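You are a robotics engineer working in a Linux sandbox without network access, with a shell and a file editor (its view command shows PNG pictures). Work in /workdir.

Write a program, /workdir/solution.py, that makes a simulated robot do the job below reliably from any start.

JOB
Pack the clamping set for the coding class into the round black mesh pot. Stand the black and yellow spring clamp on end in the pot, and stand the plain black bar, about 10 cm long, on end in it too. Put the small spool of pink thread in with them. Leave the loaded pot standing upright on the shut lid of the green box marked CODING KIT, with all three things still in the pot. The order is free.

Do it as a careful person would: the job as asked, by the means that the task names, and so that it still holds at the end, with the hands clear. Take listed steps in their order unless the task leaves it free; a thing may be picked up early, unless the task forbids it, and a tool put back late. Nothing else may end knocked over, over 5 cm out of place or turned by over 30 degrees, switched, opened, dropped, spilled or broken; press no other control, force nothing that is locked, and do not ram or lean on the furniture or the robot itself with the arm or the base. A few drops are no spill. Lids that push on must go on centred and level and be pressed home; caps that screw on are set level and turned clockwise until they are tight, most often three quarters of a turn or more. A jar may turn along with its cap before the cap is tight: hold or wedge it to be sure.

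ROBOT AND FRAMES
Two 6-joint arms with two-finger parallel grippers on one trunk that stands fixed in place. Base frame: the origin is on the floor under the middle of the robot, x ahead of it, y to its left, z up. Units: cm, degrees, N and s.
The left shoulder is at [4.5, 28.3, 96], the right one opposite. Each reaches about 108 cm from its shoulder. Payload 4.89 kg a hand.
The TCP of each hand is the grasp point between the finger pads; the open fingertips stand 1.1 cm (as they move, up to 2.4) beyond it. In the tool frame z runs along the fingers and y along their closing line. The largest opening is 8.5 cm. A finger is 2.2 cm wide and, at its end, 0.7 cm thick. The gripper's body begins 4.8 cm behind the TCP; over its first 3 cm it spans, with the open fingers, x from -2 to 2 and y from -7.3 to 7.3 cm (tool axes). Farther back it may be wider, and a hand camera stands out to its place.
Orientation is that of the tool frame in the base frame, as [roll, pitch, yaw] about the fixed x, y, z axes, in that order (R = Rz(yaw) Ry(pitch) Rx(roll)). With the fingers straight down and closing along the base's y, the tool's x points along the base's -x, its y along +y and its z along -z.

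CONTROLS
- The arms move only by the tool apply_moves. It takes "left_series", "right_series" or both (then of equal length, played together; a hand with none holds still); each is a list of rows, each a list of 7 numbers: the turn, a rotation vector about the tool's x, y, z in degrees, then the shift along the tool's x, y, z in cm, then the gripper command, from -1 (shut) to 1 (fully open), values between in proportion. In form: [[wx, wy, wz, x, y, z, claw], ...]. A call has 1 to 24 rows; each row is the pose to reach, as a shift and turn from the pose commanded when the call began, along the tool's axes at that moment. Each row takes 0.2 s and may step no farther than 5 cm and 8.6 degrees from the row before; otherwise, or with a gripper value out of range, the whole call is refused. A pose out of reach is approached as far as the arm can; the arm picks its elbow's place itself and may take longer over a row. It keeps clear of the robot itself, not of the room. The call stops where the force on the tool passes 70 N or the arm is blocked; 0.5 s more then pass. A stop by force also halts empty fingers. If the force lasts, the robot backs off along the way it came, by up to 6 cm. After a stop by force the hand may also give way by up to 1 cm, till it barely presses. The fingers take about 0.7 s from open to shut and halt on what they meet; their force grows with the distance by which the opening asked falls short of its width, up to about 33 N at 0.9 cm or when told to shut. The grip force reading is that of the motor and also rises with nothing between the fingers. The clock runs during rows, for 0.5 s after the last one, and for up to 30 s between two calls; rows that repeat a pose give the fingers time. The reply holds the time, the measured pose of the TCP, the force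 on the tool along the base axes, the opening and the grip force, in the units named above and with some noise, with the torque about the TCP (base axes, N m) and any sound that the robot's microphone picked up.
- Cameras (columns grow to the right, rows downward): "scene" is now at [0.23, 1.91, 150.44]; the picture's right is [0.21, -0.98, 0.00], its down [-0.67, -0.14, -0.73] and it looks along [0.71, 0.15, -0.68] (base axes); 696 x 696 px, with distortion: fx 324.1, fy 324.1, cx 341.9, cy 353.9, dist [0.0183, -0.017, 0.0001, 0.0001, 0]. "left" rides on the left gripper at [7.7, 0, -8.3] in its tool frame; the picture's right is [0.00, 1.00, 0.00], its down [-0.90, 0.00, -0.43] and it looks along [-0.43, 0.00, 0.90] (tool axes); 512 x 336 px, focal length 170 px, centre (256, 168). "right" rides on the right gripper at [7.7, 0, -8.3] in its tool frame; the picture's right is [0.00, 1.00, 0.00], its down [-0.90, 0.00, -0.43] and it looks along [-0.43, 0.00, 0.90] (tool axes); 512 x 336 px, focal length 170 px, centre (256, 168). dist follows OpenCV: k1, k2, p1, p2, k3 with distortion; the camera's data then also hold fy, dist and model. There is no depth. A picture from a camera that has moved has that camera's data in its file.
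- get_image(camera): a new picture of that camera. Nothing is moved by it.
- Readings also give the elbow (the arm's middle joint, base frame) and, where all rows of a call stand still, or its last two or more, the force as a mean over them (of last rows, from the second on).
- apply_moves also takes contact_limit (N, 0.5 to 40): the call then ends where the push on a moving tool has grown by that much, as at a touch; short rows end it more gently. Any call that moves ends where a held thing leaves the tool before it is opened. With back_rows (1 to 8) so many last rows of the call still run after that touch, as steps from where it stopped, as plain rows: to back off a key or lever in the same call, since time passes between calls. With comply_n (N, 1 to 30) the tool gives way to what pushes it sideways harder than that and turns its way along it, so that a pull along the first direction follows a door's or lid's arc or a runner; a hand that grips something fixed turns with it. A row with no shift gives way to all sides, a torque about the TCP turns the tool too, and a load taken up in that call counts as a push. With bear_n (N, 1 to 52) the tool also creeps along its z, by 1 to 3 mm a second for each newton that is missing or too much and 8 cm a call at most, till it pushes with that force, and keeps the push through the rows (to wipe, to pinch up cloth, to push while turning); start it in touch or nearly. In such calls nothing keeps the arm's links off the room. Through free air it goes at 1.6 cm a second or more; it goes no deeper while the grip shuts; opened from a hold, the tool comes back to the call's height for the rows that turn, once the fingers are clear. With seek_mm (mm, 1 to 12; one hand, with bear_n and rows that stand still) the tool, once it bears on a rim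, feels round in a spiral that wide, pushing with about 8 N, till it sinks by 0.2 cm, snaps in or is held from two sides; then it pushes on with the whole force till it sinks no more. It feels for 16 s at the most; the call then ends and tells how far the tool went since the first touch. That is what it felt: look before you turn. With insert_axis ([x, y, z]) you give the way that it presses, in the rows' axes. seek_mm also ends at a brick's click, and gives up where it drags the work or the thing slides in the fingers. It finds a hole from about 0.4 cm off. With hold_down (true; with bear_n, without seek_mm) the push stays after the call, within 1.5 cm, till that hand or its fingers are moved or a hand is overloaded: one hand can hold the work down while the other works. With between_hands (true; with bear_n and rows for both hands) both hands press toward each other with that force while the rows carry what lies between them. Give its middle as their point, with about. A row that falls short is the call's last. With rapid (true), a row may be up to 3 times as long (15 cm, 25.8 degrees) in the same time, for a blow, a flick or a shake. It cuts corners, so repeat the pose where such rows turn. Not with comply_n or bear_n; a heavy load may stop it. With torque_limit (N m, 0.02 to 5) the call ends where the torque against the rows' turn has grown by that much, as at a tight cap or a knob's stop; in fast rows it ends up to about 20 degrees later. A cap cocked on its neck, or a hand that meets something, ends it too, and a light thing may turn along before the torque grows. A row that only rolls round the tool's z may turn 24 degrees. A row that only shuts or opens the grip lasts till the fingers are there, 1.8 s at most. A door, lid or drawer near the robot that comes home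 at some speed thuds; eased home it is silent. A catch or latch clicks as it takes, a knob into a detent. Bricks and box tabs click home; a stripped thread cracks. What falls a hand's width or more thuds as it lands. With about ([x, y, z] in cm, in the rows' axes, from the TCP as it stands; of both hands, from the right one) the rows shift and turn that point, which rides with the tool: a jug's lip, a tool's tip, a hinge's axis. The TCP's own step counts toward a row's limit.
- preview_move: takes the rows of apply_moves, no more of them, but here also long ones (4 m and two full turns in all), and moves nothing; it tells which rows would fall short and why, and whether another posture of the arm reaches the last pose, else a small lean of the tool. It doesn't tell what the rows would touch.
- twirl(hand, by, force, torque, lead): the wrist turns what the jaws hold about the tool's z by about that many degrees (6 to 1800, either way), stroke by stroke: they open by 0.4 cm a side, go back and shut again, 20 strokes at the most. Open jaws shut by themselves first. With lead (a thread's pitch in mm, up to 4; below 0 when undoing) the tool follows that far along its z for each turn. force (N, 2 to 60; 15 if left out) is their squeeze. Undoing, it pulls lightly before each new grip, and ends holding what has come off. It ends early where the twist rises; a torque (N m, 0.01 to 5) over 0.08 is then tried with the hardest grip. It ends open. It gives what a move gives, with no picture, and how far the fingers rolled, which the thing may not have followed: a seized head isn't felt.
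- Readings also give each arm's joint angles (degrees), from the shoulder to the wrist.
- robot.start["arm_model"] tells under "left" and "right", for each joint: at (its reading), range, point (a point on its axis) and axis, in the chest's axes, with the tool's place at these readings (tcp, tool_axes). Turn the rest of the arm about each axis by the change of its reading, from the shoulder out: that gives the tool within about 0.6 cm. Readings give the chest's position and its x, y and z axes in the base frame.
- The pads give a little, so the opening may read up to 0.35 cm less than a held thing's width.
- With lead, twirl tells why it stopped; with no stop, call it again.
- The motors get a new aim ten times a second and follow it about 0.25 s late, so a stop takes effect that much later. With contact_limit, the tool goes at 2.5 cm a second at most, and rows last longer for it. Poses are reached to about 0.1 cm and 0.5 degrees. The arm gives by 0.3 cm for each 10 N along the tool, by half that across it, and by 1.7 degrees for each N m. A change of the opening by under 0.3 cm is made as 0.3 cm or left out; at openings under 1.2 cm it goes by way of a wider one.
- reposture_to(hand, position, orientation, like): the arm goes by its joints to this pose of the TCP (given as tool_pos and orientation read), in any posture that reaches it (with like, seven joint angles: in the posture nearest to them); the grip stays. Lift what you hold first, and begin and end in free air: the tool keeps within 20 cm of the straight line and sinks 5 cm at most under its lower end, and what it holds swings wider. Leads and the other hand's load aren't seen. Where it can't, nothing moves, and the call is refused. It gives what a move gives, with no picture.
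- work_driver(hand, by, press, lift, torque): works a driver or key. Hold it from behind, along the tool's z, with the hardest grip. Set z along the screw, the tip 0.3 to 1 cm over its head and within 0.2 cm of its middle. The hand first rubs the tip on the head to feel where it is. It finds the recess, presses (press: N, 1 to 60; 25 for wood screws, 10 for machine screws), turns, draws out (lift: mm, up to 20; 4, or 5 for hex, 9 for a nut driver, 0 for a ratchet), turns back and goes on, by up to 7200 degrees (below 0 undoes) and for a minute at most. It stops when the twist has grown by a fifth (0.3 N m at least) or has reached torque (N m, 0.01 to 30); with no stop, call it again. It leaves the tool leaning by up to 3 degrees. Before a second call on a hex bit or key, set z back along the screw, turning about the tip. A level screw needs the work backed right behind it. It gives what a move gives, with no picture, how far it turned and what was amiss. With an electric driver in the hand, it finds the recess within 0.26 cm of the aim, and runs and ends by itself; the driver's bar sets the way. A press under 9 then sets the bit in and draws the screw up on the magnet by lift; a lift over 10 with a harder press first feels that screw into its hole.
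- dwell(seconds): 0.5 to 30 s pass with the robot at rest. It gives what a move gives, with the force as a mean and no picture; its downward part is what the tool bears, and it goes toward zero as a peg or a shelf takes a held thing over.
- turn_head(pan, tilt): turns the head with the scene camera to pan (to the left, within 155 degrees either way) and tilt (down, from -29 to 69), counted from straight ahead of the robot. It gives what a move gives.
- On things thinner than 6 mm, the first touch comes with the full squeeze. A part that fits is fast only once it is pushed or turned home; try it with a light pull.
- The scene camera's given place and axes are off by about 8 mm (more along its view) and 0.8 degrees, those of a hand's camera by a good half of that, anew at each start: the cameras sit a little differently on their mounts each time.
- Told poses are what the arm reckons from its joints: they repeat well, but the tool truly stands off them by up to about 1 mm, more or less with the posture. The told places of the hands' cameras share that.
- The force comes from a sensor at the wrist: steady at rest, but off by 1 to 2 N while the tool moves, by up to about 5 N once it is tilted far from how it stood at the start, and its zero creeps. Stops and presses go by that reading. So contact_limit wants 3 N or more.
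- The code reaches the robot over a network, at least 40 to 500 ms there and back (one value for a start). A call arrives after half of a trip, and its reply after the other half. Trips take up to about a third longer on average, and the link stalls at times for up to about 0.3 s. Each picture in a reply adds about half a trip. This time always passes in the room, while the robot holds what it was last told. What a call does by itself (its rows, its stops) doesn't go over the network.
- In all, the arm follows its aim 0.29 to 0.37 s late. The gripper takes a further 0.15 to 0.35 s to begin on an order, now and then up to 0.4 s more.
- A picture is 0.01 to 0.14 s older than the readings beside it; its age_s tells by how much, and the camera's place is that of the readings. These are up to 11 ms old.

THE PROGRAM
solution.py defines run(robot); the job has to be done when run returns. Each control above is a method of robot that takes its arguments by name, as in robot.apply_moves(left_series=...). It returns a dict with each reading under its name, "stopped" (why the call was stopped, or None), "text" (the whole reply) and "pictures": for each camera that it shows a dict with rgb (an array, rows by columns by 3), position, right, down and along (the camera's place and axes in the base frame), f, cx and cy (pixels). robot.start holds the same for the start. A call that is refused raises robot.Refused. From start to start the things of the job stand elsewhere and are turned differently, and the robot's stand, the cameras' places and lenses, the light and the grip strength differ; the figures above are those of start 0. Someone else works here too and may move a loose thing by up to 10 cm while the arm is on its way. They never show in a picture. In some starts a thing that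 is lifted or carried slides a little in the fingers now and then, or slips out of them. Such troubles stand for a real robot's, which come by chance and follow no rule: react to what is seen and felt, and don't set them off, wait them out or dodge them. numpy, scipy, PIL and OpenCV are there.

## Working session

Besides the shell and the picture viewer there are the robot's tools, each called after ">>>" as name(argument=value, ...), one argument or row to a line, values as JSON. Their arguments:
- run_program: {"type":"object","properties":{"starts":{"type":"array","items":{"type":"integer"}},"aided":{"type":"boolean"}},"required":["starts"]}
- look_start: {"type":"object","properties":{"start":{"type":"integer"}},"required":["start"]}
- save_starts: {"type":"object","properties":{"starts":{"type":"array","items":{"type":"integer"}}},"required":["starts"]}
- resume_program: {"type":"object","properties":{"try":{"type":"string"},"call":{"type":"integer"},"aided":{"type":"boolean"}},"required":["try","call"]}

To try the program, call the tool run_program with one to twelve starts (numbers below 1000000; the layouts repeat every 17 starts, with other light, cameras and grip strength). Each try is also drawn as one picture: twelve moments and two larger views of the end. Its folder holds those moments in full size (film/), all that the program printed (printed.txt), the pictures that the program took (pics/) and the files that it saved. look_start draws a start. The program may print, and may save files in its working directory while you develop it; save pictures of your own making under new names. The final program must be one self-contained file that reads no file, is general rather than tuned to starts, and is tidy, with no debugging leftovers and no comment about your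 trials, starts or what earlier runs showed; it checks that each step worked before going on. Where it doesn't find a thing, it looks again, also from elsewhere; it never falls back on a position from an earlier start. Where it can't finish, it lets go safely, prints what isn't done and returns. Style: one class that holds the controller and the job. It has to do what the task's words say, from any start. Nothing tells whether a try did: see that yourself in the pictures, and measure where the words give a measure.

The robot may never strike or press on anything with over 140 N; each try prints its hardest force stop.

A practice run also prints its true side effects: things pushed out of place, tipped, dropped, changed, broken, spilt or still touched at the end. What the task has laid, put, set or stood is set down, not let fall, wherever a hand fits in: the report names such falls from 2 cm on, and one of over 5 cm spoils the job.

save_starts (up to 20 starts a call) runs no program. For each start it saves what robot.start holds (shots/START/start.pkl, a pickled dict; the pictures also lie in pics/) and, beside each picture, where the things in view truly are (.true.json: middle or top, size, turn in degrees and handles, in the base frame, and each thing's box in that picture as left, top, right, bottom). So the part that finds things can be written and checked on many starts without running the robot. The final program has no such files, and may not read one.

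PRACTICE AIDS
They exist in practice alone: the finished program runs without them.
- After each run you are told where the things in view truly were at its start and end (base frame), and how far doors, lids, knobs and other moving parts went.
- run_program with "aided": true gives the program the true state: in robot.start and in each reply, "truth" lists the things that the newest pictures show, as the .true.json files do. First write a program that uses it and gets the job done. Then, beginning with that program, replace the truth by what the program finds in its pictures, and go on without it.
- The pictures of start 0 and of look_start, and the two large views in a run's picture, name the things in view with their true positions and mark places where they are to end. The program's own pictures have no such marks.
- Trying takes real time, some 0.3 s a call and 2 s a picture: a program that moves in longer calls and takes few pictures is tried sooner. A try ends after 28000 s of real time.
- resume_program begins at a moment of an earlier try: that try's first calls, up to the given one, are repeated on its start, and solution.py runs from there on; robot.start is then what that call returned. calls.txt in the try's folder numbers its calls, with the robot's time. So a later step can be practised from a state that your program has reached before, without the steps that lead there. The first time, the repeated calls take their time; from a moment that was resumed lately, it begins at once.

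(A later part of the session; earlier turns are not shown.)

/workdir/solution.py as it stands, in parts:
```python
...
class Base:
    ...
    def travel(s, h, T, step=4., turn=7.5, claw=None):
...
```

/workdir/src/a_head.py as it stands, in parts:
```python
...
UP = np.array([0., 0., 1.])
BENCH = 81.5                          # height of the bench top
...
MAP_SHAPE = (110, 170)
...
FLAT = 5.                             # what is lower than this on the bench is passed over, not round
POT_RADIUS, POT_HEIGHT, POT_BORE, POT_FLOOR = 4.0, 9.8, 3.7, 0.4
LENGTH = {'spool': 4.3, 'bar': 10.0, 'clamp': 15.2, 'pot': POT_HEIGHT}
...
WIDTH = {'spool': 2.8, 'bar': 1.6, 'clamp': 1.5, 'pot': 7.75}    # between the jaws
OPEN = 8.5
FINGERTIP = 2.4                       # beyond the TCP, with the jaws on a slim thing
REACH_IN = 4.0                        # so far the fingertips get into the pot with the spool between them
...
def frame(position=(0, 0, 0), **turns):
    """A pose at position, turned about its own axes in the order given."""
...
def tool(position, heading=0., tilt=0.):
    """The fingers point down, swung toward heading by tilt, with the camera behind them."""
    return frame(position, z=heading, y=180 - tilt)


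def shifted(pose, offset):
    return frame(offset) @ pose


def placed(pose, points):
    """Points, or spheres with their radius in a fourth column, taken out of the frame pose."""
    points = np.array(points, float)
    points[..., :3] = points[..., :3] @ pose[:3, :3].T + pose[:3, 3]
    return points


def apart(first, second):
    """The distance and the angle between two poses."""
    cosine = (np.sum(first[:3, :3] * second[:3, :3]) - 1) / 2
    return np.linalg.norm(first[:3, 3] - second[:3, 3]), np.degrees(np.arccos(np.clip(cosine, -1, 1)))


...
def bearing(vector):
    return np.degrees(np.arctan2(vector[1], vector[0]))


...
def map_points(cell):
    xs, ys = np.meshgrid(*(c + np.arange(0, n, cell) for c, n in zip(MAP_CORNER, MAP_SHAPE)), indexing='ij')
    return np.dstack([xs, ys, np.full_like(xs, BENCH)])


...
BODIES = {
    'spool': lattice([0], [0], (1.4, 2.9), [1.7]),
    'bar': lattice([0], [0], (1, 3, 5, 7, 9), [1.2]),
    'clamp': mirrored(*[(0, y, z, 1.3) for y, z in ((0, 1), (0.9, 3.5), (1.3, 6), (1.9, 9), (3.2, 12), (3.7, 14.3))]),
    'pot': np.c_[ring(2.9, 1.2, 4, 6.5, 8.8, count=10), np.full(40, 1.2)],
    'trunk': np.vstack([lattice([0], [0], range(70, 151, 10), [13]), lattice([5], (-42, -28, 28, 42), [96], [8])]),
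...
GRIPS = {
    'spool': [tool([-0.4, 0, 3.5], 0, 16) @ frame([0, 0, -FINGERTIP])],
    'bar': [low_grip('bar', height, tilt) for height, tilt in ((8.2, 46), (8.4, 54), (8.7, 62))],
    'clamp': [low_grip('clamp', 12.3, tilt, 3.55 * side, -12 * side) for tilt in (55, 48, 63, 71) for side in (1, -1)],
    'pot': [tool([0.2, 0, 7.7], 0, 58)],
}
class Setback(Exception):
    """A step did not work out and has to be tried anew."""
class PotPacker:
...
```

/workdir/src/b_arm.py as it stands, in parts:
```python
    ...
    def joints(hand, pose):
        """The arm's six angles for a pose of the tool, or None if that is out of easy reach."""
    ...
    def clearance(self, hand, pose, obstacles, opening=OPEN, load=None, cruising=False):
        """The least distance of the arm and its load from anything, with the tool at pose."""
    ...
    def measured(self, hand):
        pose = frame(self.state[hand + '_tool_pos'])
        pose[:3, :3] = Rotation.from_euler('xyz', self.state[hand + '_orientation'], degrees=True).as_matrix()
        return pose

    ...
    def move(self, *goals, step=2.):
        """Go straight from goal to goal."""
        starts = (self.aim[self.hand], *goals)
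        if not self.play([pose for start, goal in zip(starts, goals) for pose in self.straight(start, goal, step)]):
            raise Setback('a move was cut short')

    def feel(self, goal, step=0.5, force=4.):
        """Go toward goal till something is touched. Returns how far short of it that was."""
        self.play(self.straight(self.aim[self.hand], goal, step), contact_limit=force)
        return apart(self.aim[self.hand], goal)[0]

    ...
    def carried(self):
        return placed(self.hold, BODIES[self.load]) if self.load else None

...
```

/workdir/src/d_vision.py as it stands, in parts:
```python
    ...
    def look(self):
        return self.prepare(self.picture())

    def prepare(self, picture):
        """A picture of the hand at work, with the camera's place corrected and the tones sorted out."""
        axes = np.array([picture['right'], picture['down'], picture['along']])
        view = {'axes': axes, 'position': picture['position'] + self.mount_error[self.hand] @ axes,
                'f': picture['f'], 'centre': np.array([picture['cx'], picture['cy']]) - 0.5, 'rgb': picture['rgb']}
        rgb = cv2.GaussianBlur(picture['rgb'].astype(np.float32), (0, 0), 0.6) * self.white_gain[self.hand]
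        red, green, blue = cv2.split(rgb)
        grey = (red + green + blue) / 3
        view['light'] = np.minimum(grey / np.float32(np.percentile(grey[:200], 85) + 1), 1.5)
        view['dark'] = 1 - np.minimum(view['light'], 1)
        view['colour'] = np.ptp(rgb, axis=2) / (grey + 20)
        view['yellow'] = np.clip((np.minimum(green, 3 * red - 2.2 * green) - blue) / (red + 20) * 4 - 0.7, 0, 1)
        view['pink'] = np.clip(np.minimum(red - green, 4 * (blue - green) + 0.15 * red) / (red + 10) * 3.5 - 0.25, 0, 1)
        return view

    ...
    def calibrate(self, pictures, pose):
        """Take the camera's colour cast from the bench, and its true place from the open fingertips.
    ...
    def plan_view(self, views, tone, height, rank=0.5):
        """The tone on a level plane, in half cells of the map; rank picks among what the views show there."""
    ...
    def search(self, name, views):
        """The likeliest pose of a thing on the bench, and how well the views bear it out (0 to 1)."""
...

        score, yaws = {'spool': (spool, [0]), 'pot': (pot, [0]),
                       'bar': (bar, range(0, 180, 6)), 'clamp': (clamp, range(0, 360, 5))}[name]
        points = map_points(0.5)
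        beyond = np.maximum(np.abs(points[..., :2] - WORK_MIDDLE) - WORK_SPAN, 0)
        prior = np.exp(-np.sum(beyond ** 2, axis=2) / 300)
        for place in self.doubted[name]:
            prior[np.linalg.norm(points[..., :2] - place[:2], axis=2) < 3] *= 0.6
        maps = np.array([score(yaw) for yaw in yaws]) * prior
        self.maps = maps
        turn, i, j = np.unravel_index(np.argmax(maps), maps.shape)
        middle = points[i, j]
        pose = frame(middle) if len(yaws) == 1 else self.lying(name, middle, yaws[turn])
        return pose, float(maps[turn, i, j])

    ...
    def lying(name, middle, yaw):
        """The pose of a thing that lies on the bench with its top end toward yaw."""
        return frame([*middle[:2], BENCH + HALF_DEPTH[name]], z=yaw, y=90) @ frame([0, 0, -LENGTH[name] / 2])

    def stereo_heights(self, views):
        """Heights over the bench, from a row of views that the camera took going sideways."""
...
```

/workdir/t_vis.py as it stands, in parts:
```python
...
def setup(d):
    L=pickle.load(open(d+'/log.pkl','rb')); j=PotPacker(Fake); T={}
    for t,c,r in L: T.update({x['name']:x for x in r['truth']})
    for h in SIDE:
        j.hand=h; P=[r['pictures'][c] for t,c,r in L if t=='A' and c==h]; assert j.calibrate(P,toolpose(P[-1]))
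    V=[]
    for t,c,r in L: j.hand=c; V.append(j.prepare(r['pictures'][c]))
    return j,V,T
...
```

View /workdir/v/a.png

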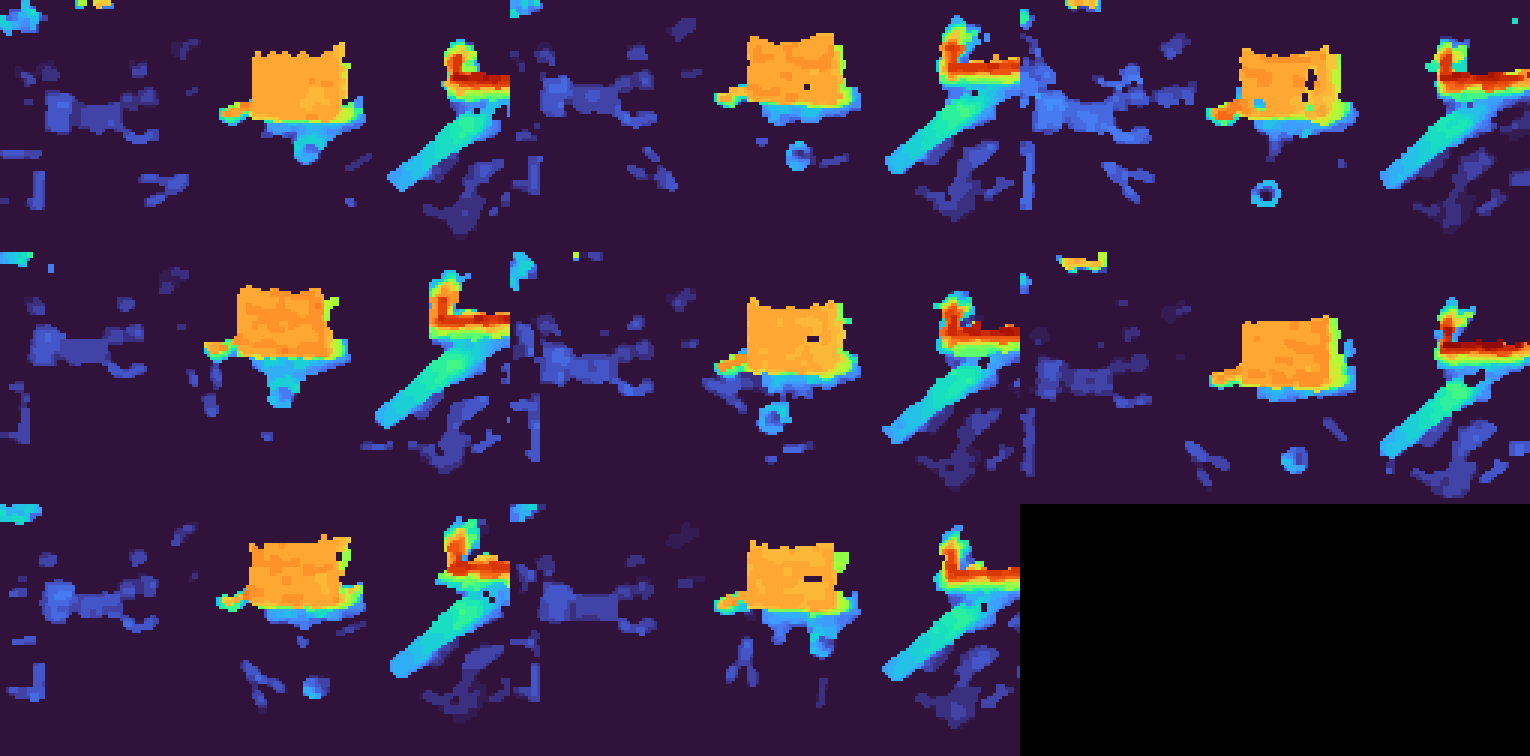

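```bash
cd /workdir && cat > src/e_find.py <<'EOF'

    def find_lid(self, views):
        """The middle of the widest level, green top that stands on the bench."""
        heights = ndimage.grey_closing(self.heights, (5, 5))
        widest = np.zeros(MAP_SHAPE, bool)
        for level in range(int(FLAT), 45):
            top = ndimage.binary_opening(np.abs(heights - level) < 1.7, np.ones((12, 12)))
            if top.sum() > widest.sum() and np.mean(self.plan_view(views, 'green', level)[::2, ::2][top] > 0) > 0.4:
                widest = top
        if not widest.any():
            raise Setback('the kit box is not to be seen')
        return map_points(1)[widest].mean(0) + np.median(heights[widest]) * UP

    def sweep(self, reach=49., height=131.):
        """Pictures from a row of places high over the bench."""
        pictures = []
        for y in range(62, -19, -10):
            pose = tool([reach, y * SIDE[self.hand], height], 0, 18)
            if self.joints(self.hand, pose) is not None:
                self.travel(pose)
                pictures.append(self.picture())
        return pictures

    def survey(self):
        """Calibrate both hands' cameras, map the bench and find everything on it."""
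        views = []
        for hand, ys in (('right', (10, -5, -20, -35)), ('left', (0, 15, 30, 45))):
            self.use(hand)
            self.jaws(OPEN)
            pictures = []
            for y in ys:
                self.travel(tool([43, y, 112]))
                pictures.append(self.picture())
            if not self.calibrate(pictures, self.measured(hand)):
                raise Setback('the fingertips are not to be seen')
            views += [self.prepare(picture) for picture in pictures]
        row = [self.prepare(picture) for picture in self.sweep()]
        self.heights = self.stereo_heights(row)
        self.lid = self.find_lid(row)
        for name in ('pot', 'clamp', 'spool', 'bar'):
            self.things[name] = self.search(name, views + row)[0]
        cells = map_points(1)[..., :2].reshape(-1, 2)
        for name, pose in self.things.items():
            near = cdist(cells, placed(pose, BODIES[name])[:, :2]).min(1).reshape(MAP_SHAPE) < 3.7
            self.heights[near & (self.heights < (POT_HEIGHT + 4 if name == 'pot' else FLAT + 3))] = 0
        solid = (self.heights[..., None] >= np.arange(70)) & (self.heights[..., None] > FLAT)
        self.room = ndimage.distance_transform_edt(~solid) - 0.5

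    def refine(self, view, name, pose, spread=0.8):
        """The pose of a thing that rests about at pose, or None if the view does not bear that out."""
        pivot = frame(placed(pose, [0, 0, LENGTH[name] / 2]))
        pose, found = self.fit(view, name, pose, pivot, (spread, spread, 0, 0, 0, 0 if pose[2, 2] > 0.9 else 6 * spread))
        return pose if np.all(np.greater(found, LEAST_FOUND[name])) else None

    def confirm(self, name, view, spread=0.8):
        """Measure a thing where it is thought to be, or else find it anew. Returns how far off it was."""
        before = self.things[name]
        pose = self.refine(view, name, before, spread)
        if pose is None:
            self.rise()
            self.doubted[name].append(placed(before, [0, 0, LENGTH[name] / 2]))
            self.seek(name)
            return np.inf
        self.things[name] = pose
        return max(np.divide(apart(before, pose), (1, 8)))

    def seek(self, name):
        """Look over the whole bench for a thing, nearer to it each time."""
        reach, height = ((49, 131), (56, 122), (44, 120))[len(self.doubted[name]) % 3]
        self.things[name] = self.search(name, [self.prepare(picture) for picture in self.sweep(reach, height)])[0]
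EOF
cat > src/f_plan.py <<'EOF'

    # ------------------------------------------------------------------ planning

    @staticmethod
    def slots(heading, side):
        """Where each thing is to stand, from the pot's foot, if the clamp is brought along heading.

        The spool and the bar share the far half of the pot; the clamp leans in over them from the near wall.
        """
        return {'spool': frame(z=heading - 42 * side) @ frame([2.15, 0, POT_FLOOR]),
                'bar': frame(z=heading + 35 * side) @ frame([2.45, 0, POT_FLOOR]),
                'clamp': frame(z=heading) @ frame([-1.8, 0, POT_FLOOR], y=7),
                'pot': frame(z=heading)}

    def likenesses(self, name):
        """The poses that all fit a thing as it rests."""
        pose = self.things[name]
        if name == 'clamp':
            return [pose]
        if pose[2, 2] > 0.9:
            return [frame(pose[:3, 3], z=heading) for heading in range(-180, 180, 20)]
        return [pose, pose @ frame([0, 0, LENGTH[name]], x=180)]

    def room_to_take(self, hand, name, grasp, obstacles):
        poses = grasp, grasp @ frame([0, 0, -APPROACH[name]]), shifted(grasp, 6 * UP), shifted(grasp, LIFT * UP)
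        return min(AMPLE, *[self.clearance(hand, pose, obstacles, SPREAD[name]) for pose in poses])

    def ways_to_take(self, name, grips):
        """For each hand and grip the roomiest way to take a thing: (room, hand, grip, the thing's pose)."""
        ways = []
        for hand in SIDE:
            obstacles = self.obstacles(hand, but=[name])
            for rank, grip in enumerate(grips):
                rooms = [(self.room_to_take(hand, name, pose @ grip, obstacles) - 0.1 * abs(pose[1, 0]) + 0.1 * pose[0, 0]
                          + 0.003 * SIDE[hand] * pose[1, 3] - 0.4 * rank / len(grips), pose) for pose in self.likenesses(name)]
                room, pose = max(rooms, key=lambda way: way[0])
                ways.append((room, hand, grip, pose))
        return sorted(ways, key=lambda way: -way[0])

    def room_to_place(self, hand, name, goal, obstacles):
        if name == 'pot':
            return self.room_to_take(hand, name, goal, obstacles)
        poses = shifted(goal, (2 if name == 'spool' else 0) * UP), shifted(goal, (POT_HEIGHT + 2) * UP)
        return min(AMPLE, *[self.clearance(hand, pose, obstacles, WIDTH[name] + 1) for pose in poses])

    def plan(self, name):
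        """How to pack a thing so that the rest of the job stays easy: (hand, grip, its pose now, its slot).

        Of the ways to arrange the pot that agree with what is in it, the roomiest for the arms is taken.
        """
        pot = self.things['pot']
        ways = {'pot': [(AMPLE, hand, GRIPS['pot'][0], None) for hand in SIDE]}
        for other in ORDER:
            if other == self.load:
                ways[other] = [(AMPLE, self.hand, np.linalg.inv(self.hold), None)]
            elif other not in self.packed:
                ways[other] = self.ways_to_take(other, GRIPS[other])
        obstacles = {hand: self.obstacles(hand, but=LENGTH) for hand in SIDE}
        layouts = []
        for heading, side in itertools.product(range(-90, 91, 10), (1, -1)):
            slots = self.slots(heading, side)
            misfit = sum(np.linalg.norm((slots[other] - pose)[:2, 3]) for other, pose in self.packed.items())
            layouts.append((2 * misfit + abs(heading) / 200, slots))
        best = (-np.inf, None)
        for cost, slots in sorted(layouts, key=lambda layout: layout[0]):
            if 1.3 * AMPLE - cost <= best[0]:
                break
            choice = {}
            for other, options in ways.items():
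                choice[other] = (-5, None)
                for room, hand, grip, pose in options:
                    if room > choice[other][0]:
                        room = min(room, self.room_to_place(hand, other, pot @ slots[other] @ grip, obstacles[hand]))
                        choice[other] = max(choice[other], (room, (hand, grip, pose, slots[other])), key=lambda c: c[0])
            rooms = [room for room, _ in choice.values()]
            merit = 0.3 * np.mean(rooms) + min(rooms) - cost
            if merit > best[0] and choice[name][0] > TIGHT:
                best = (merit, choice[name][1])
        return best[1]
EOF
cat > src/g_job.py <<'EOF'

    # ------------------------------------------------------------------ handling

    def freest(self, poses):
        """The first of poses that leaves the hand at work ample room, or else the roomiest."""
        obstacles, load = self.obstacles(self.hand), self.carried()
        return max(poses, key=lambda pose: min(AMPLE, self.clearance(self.hand, pose, obstacles, OPEN, load, True)))

    def rise(self):
        """Take the hand at work up out of the things on the bench."""
        pose = self.aim[self.hand]
        if pose[2, 3] < BENCH + 22:
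            self.move(self.freest([shifted(pose, [-back, 0, BENCH + 23 - pose[2, 3]]) for back in (0, 3)]))

    def overlook(self, heading, aside=0.):
        """A view down into the pot, from so far to its side that what the hand holds does not hide it."""
        self.travel(self.freest([self.things['pot'] @ frame(z=turn * heading) @ tool([ahead, aside, height], 0, 10)
                                 for height in (24, 28, 33) for turn in (1, 0) for ahead in (3, 0)]))
        return self.look()

    def take(self, hand, name, grip):
        """Close the hand on a thing, measuring it on the way in."""
        self.use(hand)
        self.jaws(OPEN)
        grasp = self.things[name] @ grip
        near = frame([0, 0, -APPROACH[name]])
        self.travel(self.freest([shifted(grasp @ near @ frame([0, 0, -back]), up * UP) for back, up in ((5, 5), (2, 8), (0, 12))]))
        if self.confirm(name, self.look()) > 2.5:
            raise Setback(f'the {name} was not where it had been')
        self.opening[hand] = SPREAD[name]
        self.move(self.things[name] @ grip @ near)
        if self.confirm(name, self.look(), 0.3) > 1:
            raise Setback(f'the {name} was not where it had been')
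        grasp = self.things[name] @ grip
        self.move(grasp @ near)
        if self.feel(grasp, force=5) > 0.5:
            self.move(grasp @ near)
            raise Setback(f'something is in the way of the grip on the {name}')
        if abs(self.jaws(0) - WIDTH[name] + 0.1) > 0.5:
            self.jaws(SPREAD[name])
            self.move(grasp @ near)
            raise Setback(f'the jaws did not close on the {name}')
        self.load, self.hold = name, np.linalg.inv(self.aim[hand]) @ self.things[name]
        self.taken_from = self.things.pop(name) if name != 'pot' else self.things[name]

    def holding(self):
        return abs(self.state[self.hand + '_opening'] - WIDTH[self.load] + 0.1) < 0.6

    def check_hold(self, view):
        """Measure how the load sits in the fingers."""
        if not self.holding():
            raise Setback(f'the {self.load} has slipped out')
        pose = self.aim[self.hand]
        pivot = pose @ frame([0, 0, FINGERTIP - 0.5])
        seen, found = self.fit(view, self.load, pose @ self.hold, pivot, HOLD_SPREAD[self.load])
        if np.mean(found) > 0.35:
            self.hold = np.linalg.inv(pose) @ seen

    def release(self):
        """Open the jaws just enough, and draw the fingers back."""
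        name, self.load = self.load, None
        self.jaws(min(OPEN, WIDTH[name] + SLACK[name]))
        back, up = {'spool': (6, 0), 'bar': (3, 2), 'clamp': (4, 2), 'pot': (10, 0)}[name]
        self.move(shifted(self.aim[self.hand] @ frame([0, 0, -back]), up * UP), step=1)

    def set_down(self, pose, doubt=1.):
        """Lower the load from above till it rests, about at pose, and let go of it."""
        goal = pose @ np.linalg.inv(self.hold)
        self.move(shifted(goal, (doubt + 0.5) * UP), step=1)
        if self.feel(shifted(goal, -(doubt + 0.5) * UP), step=0.2) < 0.1:
            raise Setback(f'there is nothing under the {self.load}')
        self.things[self.load] = shifted(pose, (self.aim[self.hand] - goal)[:3, 3] * (pose[2, 3] > BENCH + FLAT))
        self.release()

    # ------------------------------------------------------------------ the job

    def lower_into_pot(self, name, slot):
        """Lower the load into its slot: the spool as far as the fingers reach, the others to the floor."""
        pot, grip = self.things['pot'], np.linalg.inv(self.hold)
        inward = -slot[:3, 3] * [1, 1, 0]
        above = shifted(slot, 0.25 * inward + (POT_HEIGHT + 1.5) * UP)
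        self.travel(pot @ above @ grip)
        self.feel(pot @ shifted(above, -3 * UP) @ grip)
        if name == 'spool':
            goal = pot @ slot @ grip
            goal = shifted(goal, (BENCH + POT_HEIGHT - REACH_IN - placed(goal, [0, 0, FINGERTIP])[2]) * UP)
            self.feel(shifted(goal, 1.2 * UP))
            short = self.feel(goal, step=0.2, force=3)
            if short > 1.5:
                raise Setback('the spool does not go into the pot')
            return
        for ahead, aside in NUDGES[name]:
            goal = pot @ slot @ frame([ahead, aside, 0]) @ grip
            for height in (5.5, 1.2):
                if self.aim[self.hand][2, 3] > goal[2, 3] + height + 0.3:
                    if self.feel(shifted(goal, height * UP)) > 0.3:
                        break
            else:
                if self.feel(shifted(goal, -0.8 * UP), step=0.2) < 1.7:
                    return
            self.move(shifted(goal, min(self.aim[self.hand][2, 3] - goal[2, 3] + 2, POT_HEIGHT + 1.5) * UP), step=1)
        raise Setback(f'the {name} does not get to the floor of the pot')

    def pack(self, name):
        if self.load is None:
            way = self.plan(name)
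            if way is None:
                raise Setback(f'there is no room to take the {name}')
            hand, grip, self.things[name], _ = way
            self.take(hand, name, grip)
            self.move(shifted(self.aim[hand], LIFT * UP), step=1.5)
            self.check_hold(self.look())
        way = self.plan(name)
        if way is None:
            raise Setback('there is no room over the pot')
        slot = way[3]
        heading = bearing(slot[:3, 0])
        view = self.overlook(heading, -9 if self.hold[1, 3] > 0 else 9)
        self.check_hold(view)
        if self.confirm('pot', view) > 2.5:
            raise Setback('the pot was not where it had been')
        self.lower_into_pot(name, slot)
        self.picture()
        self.packed[name] = slot
        self.release()
        view = self.overlook(heading)
        self.confirm('pot', view)

    def shelve(self):
        heading = bearing(self.packed['clamp'][:3, 0])
        grip = GRIPS['pot'][0]
        pot = self.things['pot']
        ways = [(self.room_to_take(hand, 'pot', pot @ frame(z=heading + turn) @ grip, self.obstacles(hand, but=LENGTH))
                 - abs(turn) / 20 + 0.003 * SIDE[hand] * pot[1, 3], hand, heading + turn)
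                for hand in SIDE for turn in (0, -10, 10, -20, 20)]
        room, hand, heading = max(ways)
        self.take(hand, 'pot', frame(z=heading) @ grip)
        start = self.aim[hand]
        goal = frame(self.lid, z=-heading) @ np.linalg.inv(self.hold)
        top = self.lid[2] - BENCH + 5
        self.move(shifted(start, 3 * UP), shifted(start, [-3, 0, top]), shifted(goal, 5 * UP), step=1.5)
        self.picture()
        self.set_down(frame(self.lid, z=-heading), 2.5)
        self.picture()
        self.move(shifted(self.aim[hand], [-8, 0, 10]))
        self.picture()

    def recover(self):
        if self.load and not self.holding():
            self.things[self.load], self.load = self.taken_from, None
        self.rise()

    def persist(self, step, *arguments):
        for attempt in range(6):
            try:
                return step(*arguments)
            except Setback as setback:
                print('Trying again:', setback)
                if attempt == 5:
                    raise
                self.recover()

    def run(self):
        try:
            self.persist(self.survey)
            for name in ORDER:
                self.persist(self.pack, name)
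            self.persist(self.shelve)
        except Setback as setback:
            print('Not done:', setback)
        for hand in SIDE:
            self.use(hand)
EOF
cat > src/z_tail.py <<'EOF'


def run(robot):
    PotPacker(robot).run()
EOF
python3 - <<'EOF'
s=open('/workdir/src/a_head.py').read()
s=s.replace("""OPEN = 8.5
""","""ORDER = ('spool', 'bar', 'clamp')
OPEN = 8.5
SPREAD = {'spool': 5.0, 'bar': 4.0, 'clamp': 4.2, 'pot': OPEN}       # the opening on the way to a grip
SLACK = {'spool': 0.4, 'bar': 0.8, 'clamp': 1.7, 'pot': 1.}          # how much the jaws open to let go
APPROACH = {'spool': 4., 'bar': 4.5, 'clamp': 4.5, 'pot': 8.}        # the last, straight part of that way
LIFT = 13.
AMPLE, TIGHT = 3., 0.                 # room round the arm
NUDGES = {'bar': ((0, 0), (0, 0.5), (0, -0.5), (0.3, 0)), 'clamp': ((0, 0), (-0.5, 0), (-0.3, 0.6), (-0.3, -0.6), (0.5, 0))}
HOLD_SPREAD = {'spool': (0.3, 0.05, 0.3, 0.5, 4, 0.5), 'bar': (0.3, 0.05, 0.3, 0.5, 4, 0.5), 'clamp': (0.3, 0.15, 0.3, 2, 4, 2)}
LEAST_FOUND = {'spool': (0.25, 0, 0), 'bar': (0.6,), 'clamp': (0.3, 0.3, 0.3), 'pot': (0.25, 0.25)}
""")
open('/workdir/src/a_head.py','w').write(s)
s=open('/workdir/src/d_vision.py').read()
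s=s.replace("""        view['yellow'] =""","""        view['green'] = green - np.maximum(1.08 * red, 0.95 * blue)
        view['yellow'] =""")
s=s.replace("""        maps = np.array([score(yaw) for yaw in yaws]) * prior
""","""        for other, pose in self.things.items():
            if other != name and name == 'bar':
                spheres = placed(pose, BODIES[other])
                prior[cdist(points.reshape(-1, 3)[:, :2], spheres[:, :2]).min(1).reshape(prior.shape) < 2] *= 0.5
        maps = np.array([score(yaw) for yaw in yaws]) * prior
""")
open('/workdir/src/d_vision.py','w').write(s)
EOF
cat > dbg.py <<'EOF'


import pickle, sys, time, traceback
NAMES = {'spool': 'thread spool', 'pot': 'pen pot', 'bar': 'black spacer bar', 'clamp': 'spring clamp'}
CHEAT = False
def truepose(n, t):
    if n in ('spool', 'pot'): return frame([*t['centre'][:2], t['foot_top_z'][0]])
    if n == 'bar': return PotPacker.lying(n, t['centre'], t['yaw'] + 90)
    return PotPacker.lying(n, placed(frame(t['centre'], z=t['yaw']), [0, -1.95, 0]), t['yaw'] + 180)
class Dbg(PotPacker):
    log, truth, trace = [], {}, []
    def say(s, *a):
        s.trace.append(f"{s.state['time']:6.1f} " + ' '.join(str(np.round(x, 2).tolist()) if isinstance(x, (np.ndarray, float, list, np.floating)) else str(x) for x in a))
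    def picture(s):
        r = s.robot.get_image(camera=s.hand); T = {t['name']: t for t in r.get('truth', [])}; s.truth.update(T)
        tag = '/'.join(f.name for f in traceback.extract_stack()[:-1] if f.name not in ('look', 'run', 'persist', '<module>') and hasattr(PotPacker, f.name))
        s.log.append(dict(tag=tag, hand=s.hand, pic=r['pictures'][s.hand], truth=T, aim=s.aim[s.hand], load=s.load, hold=s.hold, things=dict(s.things), packed=dict(s.packed), mount=s.mount_error[s.hand].copy(), gain=s.white_gain[s.hand], fits=[], time=s.state['time']))
        if 'survey' not in tag and 'sweep' not in tag:
            s.say('PIC', len(s.log) - 1, tag, *[f"{n}:{T[N]['centre']} t{T[N]['tilt']} z{T[N]['foot_top_z'][0]}" for n, N in NAMES.items() if N in T and (n == s.load or n in s.packed or n == 'pot')])
        return r['pictures'][s.hand]
    def fit(s, view, name, pose, pivot, spread):
        out, found = super().fit(view, name, pose, pivot, spread)
        s.log[-1]['fits'].append((name, pose, pivot, spread, out, found))
        if name != 'pads':
            err = ''
            if NAMES[name] in s.log[-1]['truth']:
                t = s.truth[NAMES[name]]; mid = placed(out, [0, 1.95, 7.6] if name == 'clamp' else [0, 0, LENGTH[name] / 2]); err = mid - t['centre']
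            s.say('  fit', name, 'found', found, 'moved', np.array(apart(pose, out)), 'err', err)
        return out, found
    def refine(s, view, name, pose, spread=0.8):
        out = super().refine(view, name, pose, spread)
        if CHEAT and NAMES[name] in s.log[-1]['truth']:
            tp = truepose(name, s.truth[NAMES[name]]); mid = [0, 0, LENGTH[name] / 2]
            if np.linalg.norm(placed(tp, mid) - placed(pose, mid)) < 2.5 and (out is None or np.linalg.norm(placed(tp, mid) - placed(out, mid)) > 0.5):
                s.say('  CHEAT', name); print('CHEAT', name, len(s.log) - 1)
                if name in ('spool', 'pot'): return shifted(pose, (tp - pose)[:3, 3])
                return tp if tp[:3, 2] @ pose[:3, 2] > 0 else tp @ frame([0, 0, LENGTH[name]], x=180)
        return out
    def play(s, poses, **o):
        ok = super().play(poses, **o); h = s.hand
        snd = [l for l in s.state['text'].split('\n') if 'sound' in l or 'heard' in l]
        if not ok or snd: s.say('  STOP', h, s.state['stopped'], 'short', (s.aim[h] - poses[-1])[:3, 3], 'F', s.state[h + '_contact_force'], 'op', s.state[h + '_opening'], *snd)
        return ok
    def jaws(s, w):
        r = super().jaws(w)
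        if w < 1: s.say('  grip', r, s.state[s.hand + '_grasp_force'])
        return r
    def plan(s, name):
        t = time.process_time(); w = super().plan(name)
        s.say('plan', name, *([w[0], 'tilt', float(np.degrees(np.arccos(-w[1][2, 2]))), 'slot', bearing(w[3][:3, 0])] if w else [None]), 'cpu', time.process_time() - t)
        return w
    def survey(s):
        super().survey(); s.say('survey lid', s.lid, 'true', s.truth.get('kit box', {}).get('centre'), 'mount', s.mount_error['left'], s.mount_error['right'])
    def recover(s):
        s.say('SETBACK', repr(sys.exc_info()[1])); super().recover()
def run(robot):
    j = Dbg(robot)
    try: j.run()
    finally:
        pickle.dump(dict(log=j.log, heights=j.heights, lid=j.lid), open('log.pkl', 'wb')); open('trace.txt', 'w').write('\n'.join(j.trace) + '\n')
EOF
cat > build.sh <<'EOF'
#!/bin/bash
# build.sh [dbg|cheat]
cd /workdir
if [ -z "$1" ]; then cat src/[a-z]_*.py > solution.py
else cat src/[a-y]_*.py dbg.py > solution.py; [ "$1" = cheat ] && sed -i 's/^CHEAT = False/CHEAT = True/' solution.py; fi
python3 -c "import ast;ast.parse(open('solution.py').read())"; wc -l solution.py
EOF
chmod +x build.sh; ./build.sh cheat
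cat > t_p.py <<'EOF'
from t_vis import *
for d in sorted(glob.glob('runs/007_*')):
    j,V,T=setup(d); j.heights=j.stereo_heights(V[:9]); print(d,np.round(j.find_lid(V[:9]),1),T['kit box']['centre'])
    j.things={n:truepose(n,T[N]) for n,N in NAMES.items()}
    cells = map_points(1)[..., :2].reshape(-1, 2)
    for name, pose in j.things.items():
        near = cdist(cells, placed(pose, BODIES[name])[:, :2]).min(1).reshape(MAP_SHAPE) < 3.7
        j.heights[near & (j.heights < (POT_HEIGHT + 4 if name == 'pot' else FLAT + 3))] = 0
    solid = (j.heights[..., None] >= np.arange(70)) & (j.heights[..., None] > FLAT)
    j.room = ndimage.distance_transform_edt(~solid) - 0.5
    for n in ORDER:
        t=time.time(); w=j.plan(n)
        print('  ',n,[(round(a[0],1),a[1][0]) for a in j.ways_to_take(n,GRIPS[n])[:4]], w and (w[0],round(np.degrees(np.arccos(-w[1][2,2]))),round(bearing(w[3][:3,0])),round(j.room_to_place(w[0],n,j.things['pot']@w[3]@w[1],j.obstacles(w[0],LENGTH)),1)),round(time.time()-t,1))
        if w: j.packed[n]=w[3]; del j.things[n]
EOF
python3 t_p.py
```

```text
940 solution.py
runs/007_start18 [ 90.9   0.3 107. ] [92.0, 1.3, 103.4]
   spool [(np.float64(3.2), 'r'), (np.float64(3.0), 'l')] ('right', 16, 32, np.float64(2.5)) 1.2
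   bar [(np.float64(1.7), 'r'), (np.float64(1.6), 'l'), (np.float64(1.6), 'r'), (np.float64(1.4), 'r')] ('right', 62, -45, 3.0) 0.3
   clamp [(np.float64(3.1), 'l'), (np.float64(3.1), 'l'), (np.float64(3.0), 'l'), (np.float64(3.0), 'l')] ('left', 56, -10, 3.0) 0.1
runs/007_start19 [ 95.5   5.1 107. ] [97.0, 6.3, 103.4]
   spool [(np.float64(3.1), 'l'), (np.float64(3.1), 'r')] ('left', 16, -42, 3.0) 0.7
   bar [(np.float64(2.7), 'r'), (np.float64(2.0), 'r'), (np.float64(1.3), 'r'), (np.float64(-2.9), 'l')] ('right', 62, 35, 3.0) 0.2
   clamp [(np.float64(3.1), 'l'), (np.float64(3.1), 'l'), (np.float64(3.0), 'l'), (np.float64(3.0), 'l')] ('left', 56, 0, 3.0) 0.1
runs/007_start21 [ 91.2  10.7 107. ] [92.0, 11.3, 103.4]
   spool [(np.float64(3.1), 'r'), (np.float64(3.1), 'l')] ('right', 16, -42, 3.0) 1.0
   bar [(np.float64(-1.5), 'l'), (np.float64(-1.5), 'r'), (np.float64(-1.7), 'l'), (np.float64(-1.7), 'r')] None 0.6
   clamp [(np.float64(3.2), 'l'), (np.float64(3.1), 'l'), (np.float64(3.0), 'l'), (np.float64(2.9), 'l')] ('left', 56, 0, 3.0) 0.3
runs/007_start23 [ 95.7   5.8 108. ] [97.0, 6.3, 103.4]
   spool [(np.float64(3.1), 'l'), (np.float64(3.1), 'r')] ('right', 16, -42, np.float64(2.5)) 1.2
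   bar [(np.float64(3.1), 'r'), (np.float64(3.0), 'r'), (np.float64(2.9), 'l'), (np.float64(2.8), 'r')] ('right', 54, 35, np.float64(3.0)) 0.3
   clamp [(np.float64(1.1), 'l'), (np.float64(0.8), 'l'), (np.float64(0.6), 'l'), (np.float64(-4.3), 'l')] ('left', 71, 0, 3.0) 0.1
runs/007_start24 [ 90.    4.8 107. ] [92.0, 6.3, 103.4]
   spool [(np.float64(3.1), 'l'), (np.float64(3.1), 'r')] ('left', 16, -42, 3.0) 0.9
   bar [(np.float64(3.0), 'l'), (np.float64(3.0), 'r'), (np.float64(2.9), 'l'), (np.float64(2.8), 'r')] ('left', 46, 35, 3.0) 0.3
   clamp [(np.float64(-0.4), 'l'), (np.float64(-0.6), 'r'), (np.float64(-1.8), 'l'), (np.float64(-2.0), 'r')] None 0.5
runs/007_start26 [ 85.6  10.9 108. ] [87.0, 11.3, 103.4]
   spool [(np.float64(3.2), 'r'), (np.float64(3.0), 'l')] ('right', 16, -42, 3.0) 0.6
   bar [(np.float64(2.9), 'r'), (np.float64(2.9), 'l'), (np.float64(2.7), 'r'), (np.float64(2.7), 'l')] ('right', 54, 35, 3.0) 0.2
   clamp [(np.float64(3.1), 'l'), (np.float64(3.0), 'l'), (np.float64(2.9), 'l'), (np.float64(2.9), 'l')] ('left', 56, 0, 3.0) 0.1
runs/007_start29 [ 95.9   1.3 107. ] [97.0, 1.3, 103.4]
   spool [(np.float64(3.1), 'r'), (np.float64(3.1), 'l')] ('right', 16, -42, 3.0) 0.9
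   bar [(np.float64(0.8), 'r'), (np.float64(0.7), 'l'), (np.float64(0.5), 'r'), (np.float64(0.4), 'l')] ('right', 46, 35, 3.0) 0.2
   clamp [(np.float64(3.0), 'l'), (np.float64(2.9), 'l'), (np.float64(2.9), 'r'), (np.float64(2.8), 'l')] ('left', 56, 0, 3.0) 0.2
runs/007_start32 [ 94.9   5.6 107. ] [97.0, 6.3, 103.4]
   spool [(np.float64(2.7), 'l'), (np.float64(2.6), 'r')] ('right', 16, -42, np.float64(2.5)) 1.0
   bar [(np.float64(3.0), 'r'), (np.float64(3.0), 'l'), (np.float64(2.9), 'r'), (np.float64(2.9), 'l')] ('right', 46, 35, 3.0) 0.2
   clamp [(np.float64(3.1), 'l'), (np.float64(3.0), 'l'), (np.float64(3.0), 'l'), (np.float64(2.9), 'r')] ('left', 56, 0, 3.0) 0.2
```

>>> run_program(
  starts=[0,1,2],
  aided=true,
)

```text
start 0: the program ran to its end; ended at 266 s after 136 calls; force stops 0; side effects: none; picture: runs/008_start0/film.png
truly, at the start (base frame, cm): thread spool middle [53.9, 17.3, 83.6], turned -173.0 degrees; pen pot middle [68.0, 9.0, 86.4], turned 110.0 degrees; spring clamp middle [51.9, 29.7, 82.7], turned -121.0 degrees; black spacer bar middle [58.9, -5.3, 82.4], turned -159.0 degrees; kit box middle [92.0, 11.3, 103.4], turned -91.0 degrees
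truly, at the end (base frame, cm): thread spool middle [91.6, 11.8, 109.2], turned -132.0 degrees; pen pot middle [90.4, 10.9, 111.6], turned 137.0 degrees; spring clamp middle [65.4, 5.8, 82.7], turned -16.0 degrees; black spacer bar middle [91.6, 9.3, 112.1], turned 52.0 degrees; kit box middle [92.0, 11.3, 103.4], turned -91.0 degrees; lamp pouch middle [45.6, -45.2, 82.3], turned -48.0 degrees; fan pouch middle [52.0, -57.1, 83.6], turned -60.0 degrees
truly, parts that move: spray bottle trigger turns from 0 (shut) to 20 (open) degrees: -0 at the start, -0 to -0 on the way, -0 at the end; science class set lid turns from 0 (shut) to 130 (open) degrees: -0 at the start, -0 to -0 on the way, -0 at the end; first circuits lid turns from 0 (shut) to 130 (open) degrees: -0 at the start, -0 to -0 on the way, -0 at the end; coding kit lid turns from 0 (shut) to 130 (open) degrees: -0 at the start, -0 to -0 on the way, -0 at the end; motors kit lid turns from 0 (shut) to 130 (open) degrees: -0 at the start, -0 to -0 on the way, -0 at the end; middle window handle turns from 0 (shut) to 110 (open) degrees: -0 at the start, -0 to -0 on the way, -0 at the end
CHEAT pot 35

start 1: the program ran to its end; ended at 235 s after 135 calls; force stops 0; side effects: none; picture: runs/008_start1/film.png
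truly, at the start (base frame, cm): thread spool middle [52.0, -18.7, 83.6], turned -100.0 degrees; pen pot middle [69.4, -3.4, 86.4], turned 159.0 degrees; spring clamp middle [60.0, 44.7, 82.7], turned -74.0 degrees; black spacer bar middle [65.5, -20.0, 82.4], turned -149.0 degrees; kit box middle [92.0, 1.3, 103.4], turned -91.0 degrees
truly, at the end (base frame, cm): thread spool middle [91.7, 1.1, 109.2], turned -58.0 degrees; pen pot middle [90.6, 0.2, 111.6], turned 169.0 degrees; spring clamp middle [89.1, -1.9, 114.7], turned 173.0 degrees; black spacer bar middle [92.7, -1.4, 112.1], turned -125.0 degrees; kit box middle [92.0, 1.3, 103.4], turned -91.0 degrees; lamp pouch middle [45.6, -55.2, 82.3], turned -48.0 degrees; light sensor pouch middle [49.9, -47.0, 82.2], turned -119.0 degrees
truly, parts that move: spray bottle trigger turns from 0 (shut) to 20 (open) degrees: -0 at the start, -0 to -0 on the way, -0 at the end; first circuits lid turns from 0 (shut) to 130 (open) degrees: -0 at the start, -0 to -0 on the way, -0 at the end; motors kit lid turns from 0 (shut) to 130 (open) degrees: -0 at the start, -0 to -0 on the way, -0 at the end; science class set lid turns from 0 (shut) to 130 (open) degrees: -0 at the start, -0 to -0 on the way, -0 at the end; coding kit lid turns from 0 (shut) to 130 (open) degrees: -0 at the start, -0 to -0 on the way, -0 at the end; middle window handle turns from 0 (shut) to 110 (open) degrees: -0 at the start, -0 to -0 on the way, -0 at the end
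CHEAT pot 26
CHEAT pot 35
CHEAT pot 36

start 2: the program ran to its end; ended at 211 s after 127 calls; force stops 0; side effects: none; picture: runs/008_start2/film.png
truly, at the start (base frame, cm): thread spool middle [72.5, 15.7, 83.6], turned 120.0 degrees; pen pot middle [66.8, 3.2, 86.4], turned -1.0 degrees; spring clamp middle [62.8, 49.6, 82.7], turned -129.0 degrees; black spacer bar middle [65.7, -8.3, 82.4], turned 15.0 degrees; kit box middle [97.0, 6.3, 103.4], turned -91.0 degrees
truly, at the end (base frame, cm): thread spool middle [97.0, 5.0, 109.2], turned 75.0 degrees; pen pot middle [95.3, 6.2, 111.6], turned -1.0 degrees; spring clamp middle [95.7, 4.0, 114.6], turned -180.0 degrees; black spacer bar middle [97.1, 7.5, 112.1], turned 122.0 degrees; kit box middle [97.0, 6.3, 103.4], turned -91.0 degrees; lamp pouch middle [50.6, -50.2, 82.3], turned -48.0 degrees
truly, parts that move: spray bottle trigger turns from 0 (shut) to 20 (open) degrees: -0 at the start, -0 to -0 on the way, -0 at the end; science class set lid turns from 0 (shut) to 130 (open) degrees: -0 at the start, -0 to -0 on the way, -0 at the end; coding kit lid turns from 0 (shut) to 130 (open) degrees: -0 at the start, -0 to -0 on the way, -0 at the end; first circuits lid turns from 0 (shut) to 130 (open) degrees: -0 at the start, -0 to -0 on the way, -0 at the end; motors kit lid turns from 0 (shut) to 130 (open) degrees: -0 at the start, -0 to -0 on the way, -0 at the end; middle window handle turns from 0 (shut) to 110 (open) degrees: -0 at the start, -0 to -0 on the way, -0 at the end
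CHEAT pot 35
CHEAT pot 36
```

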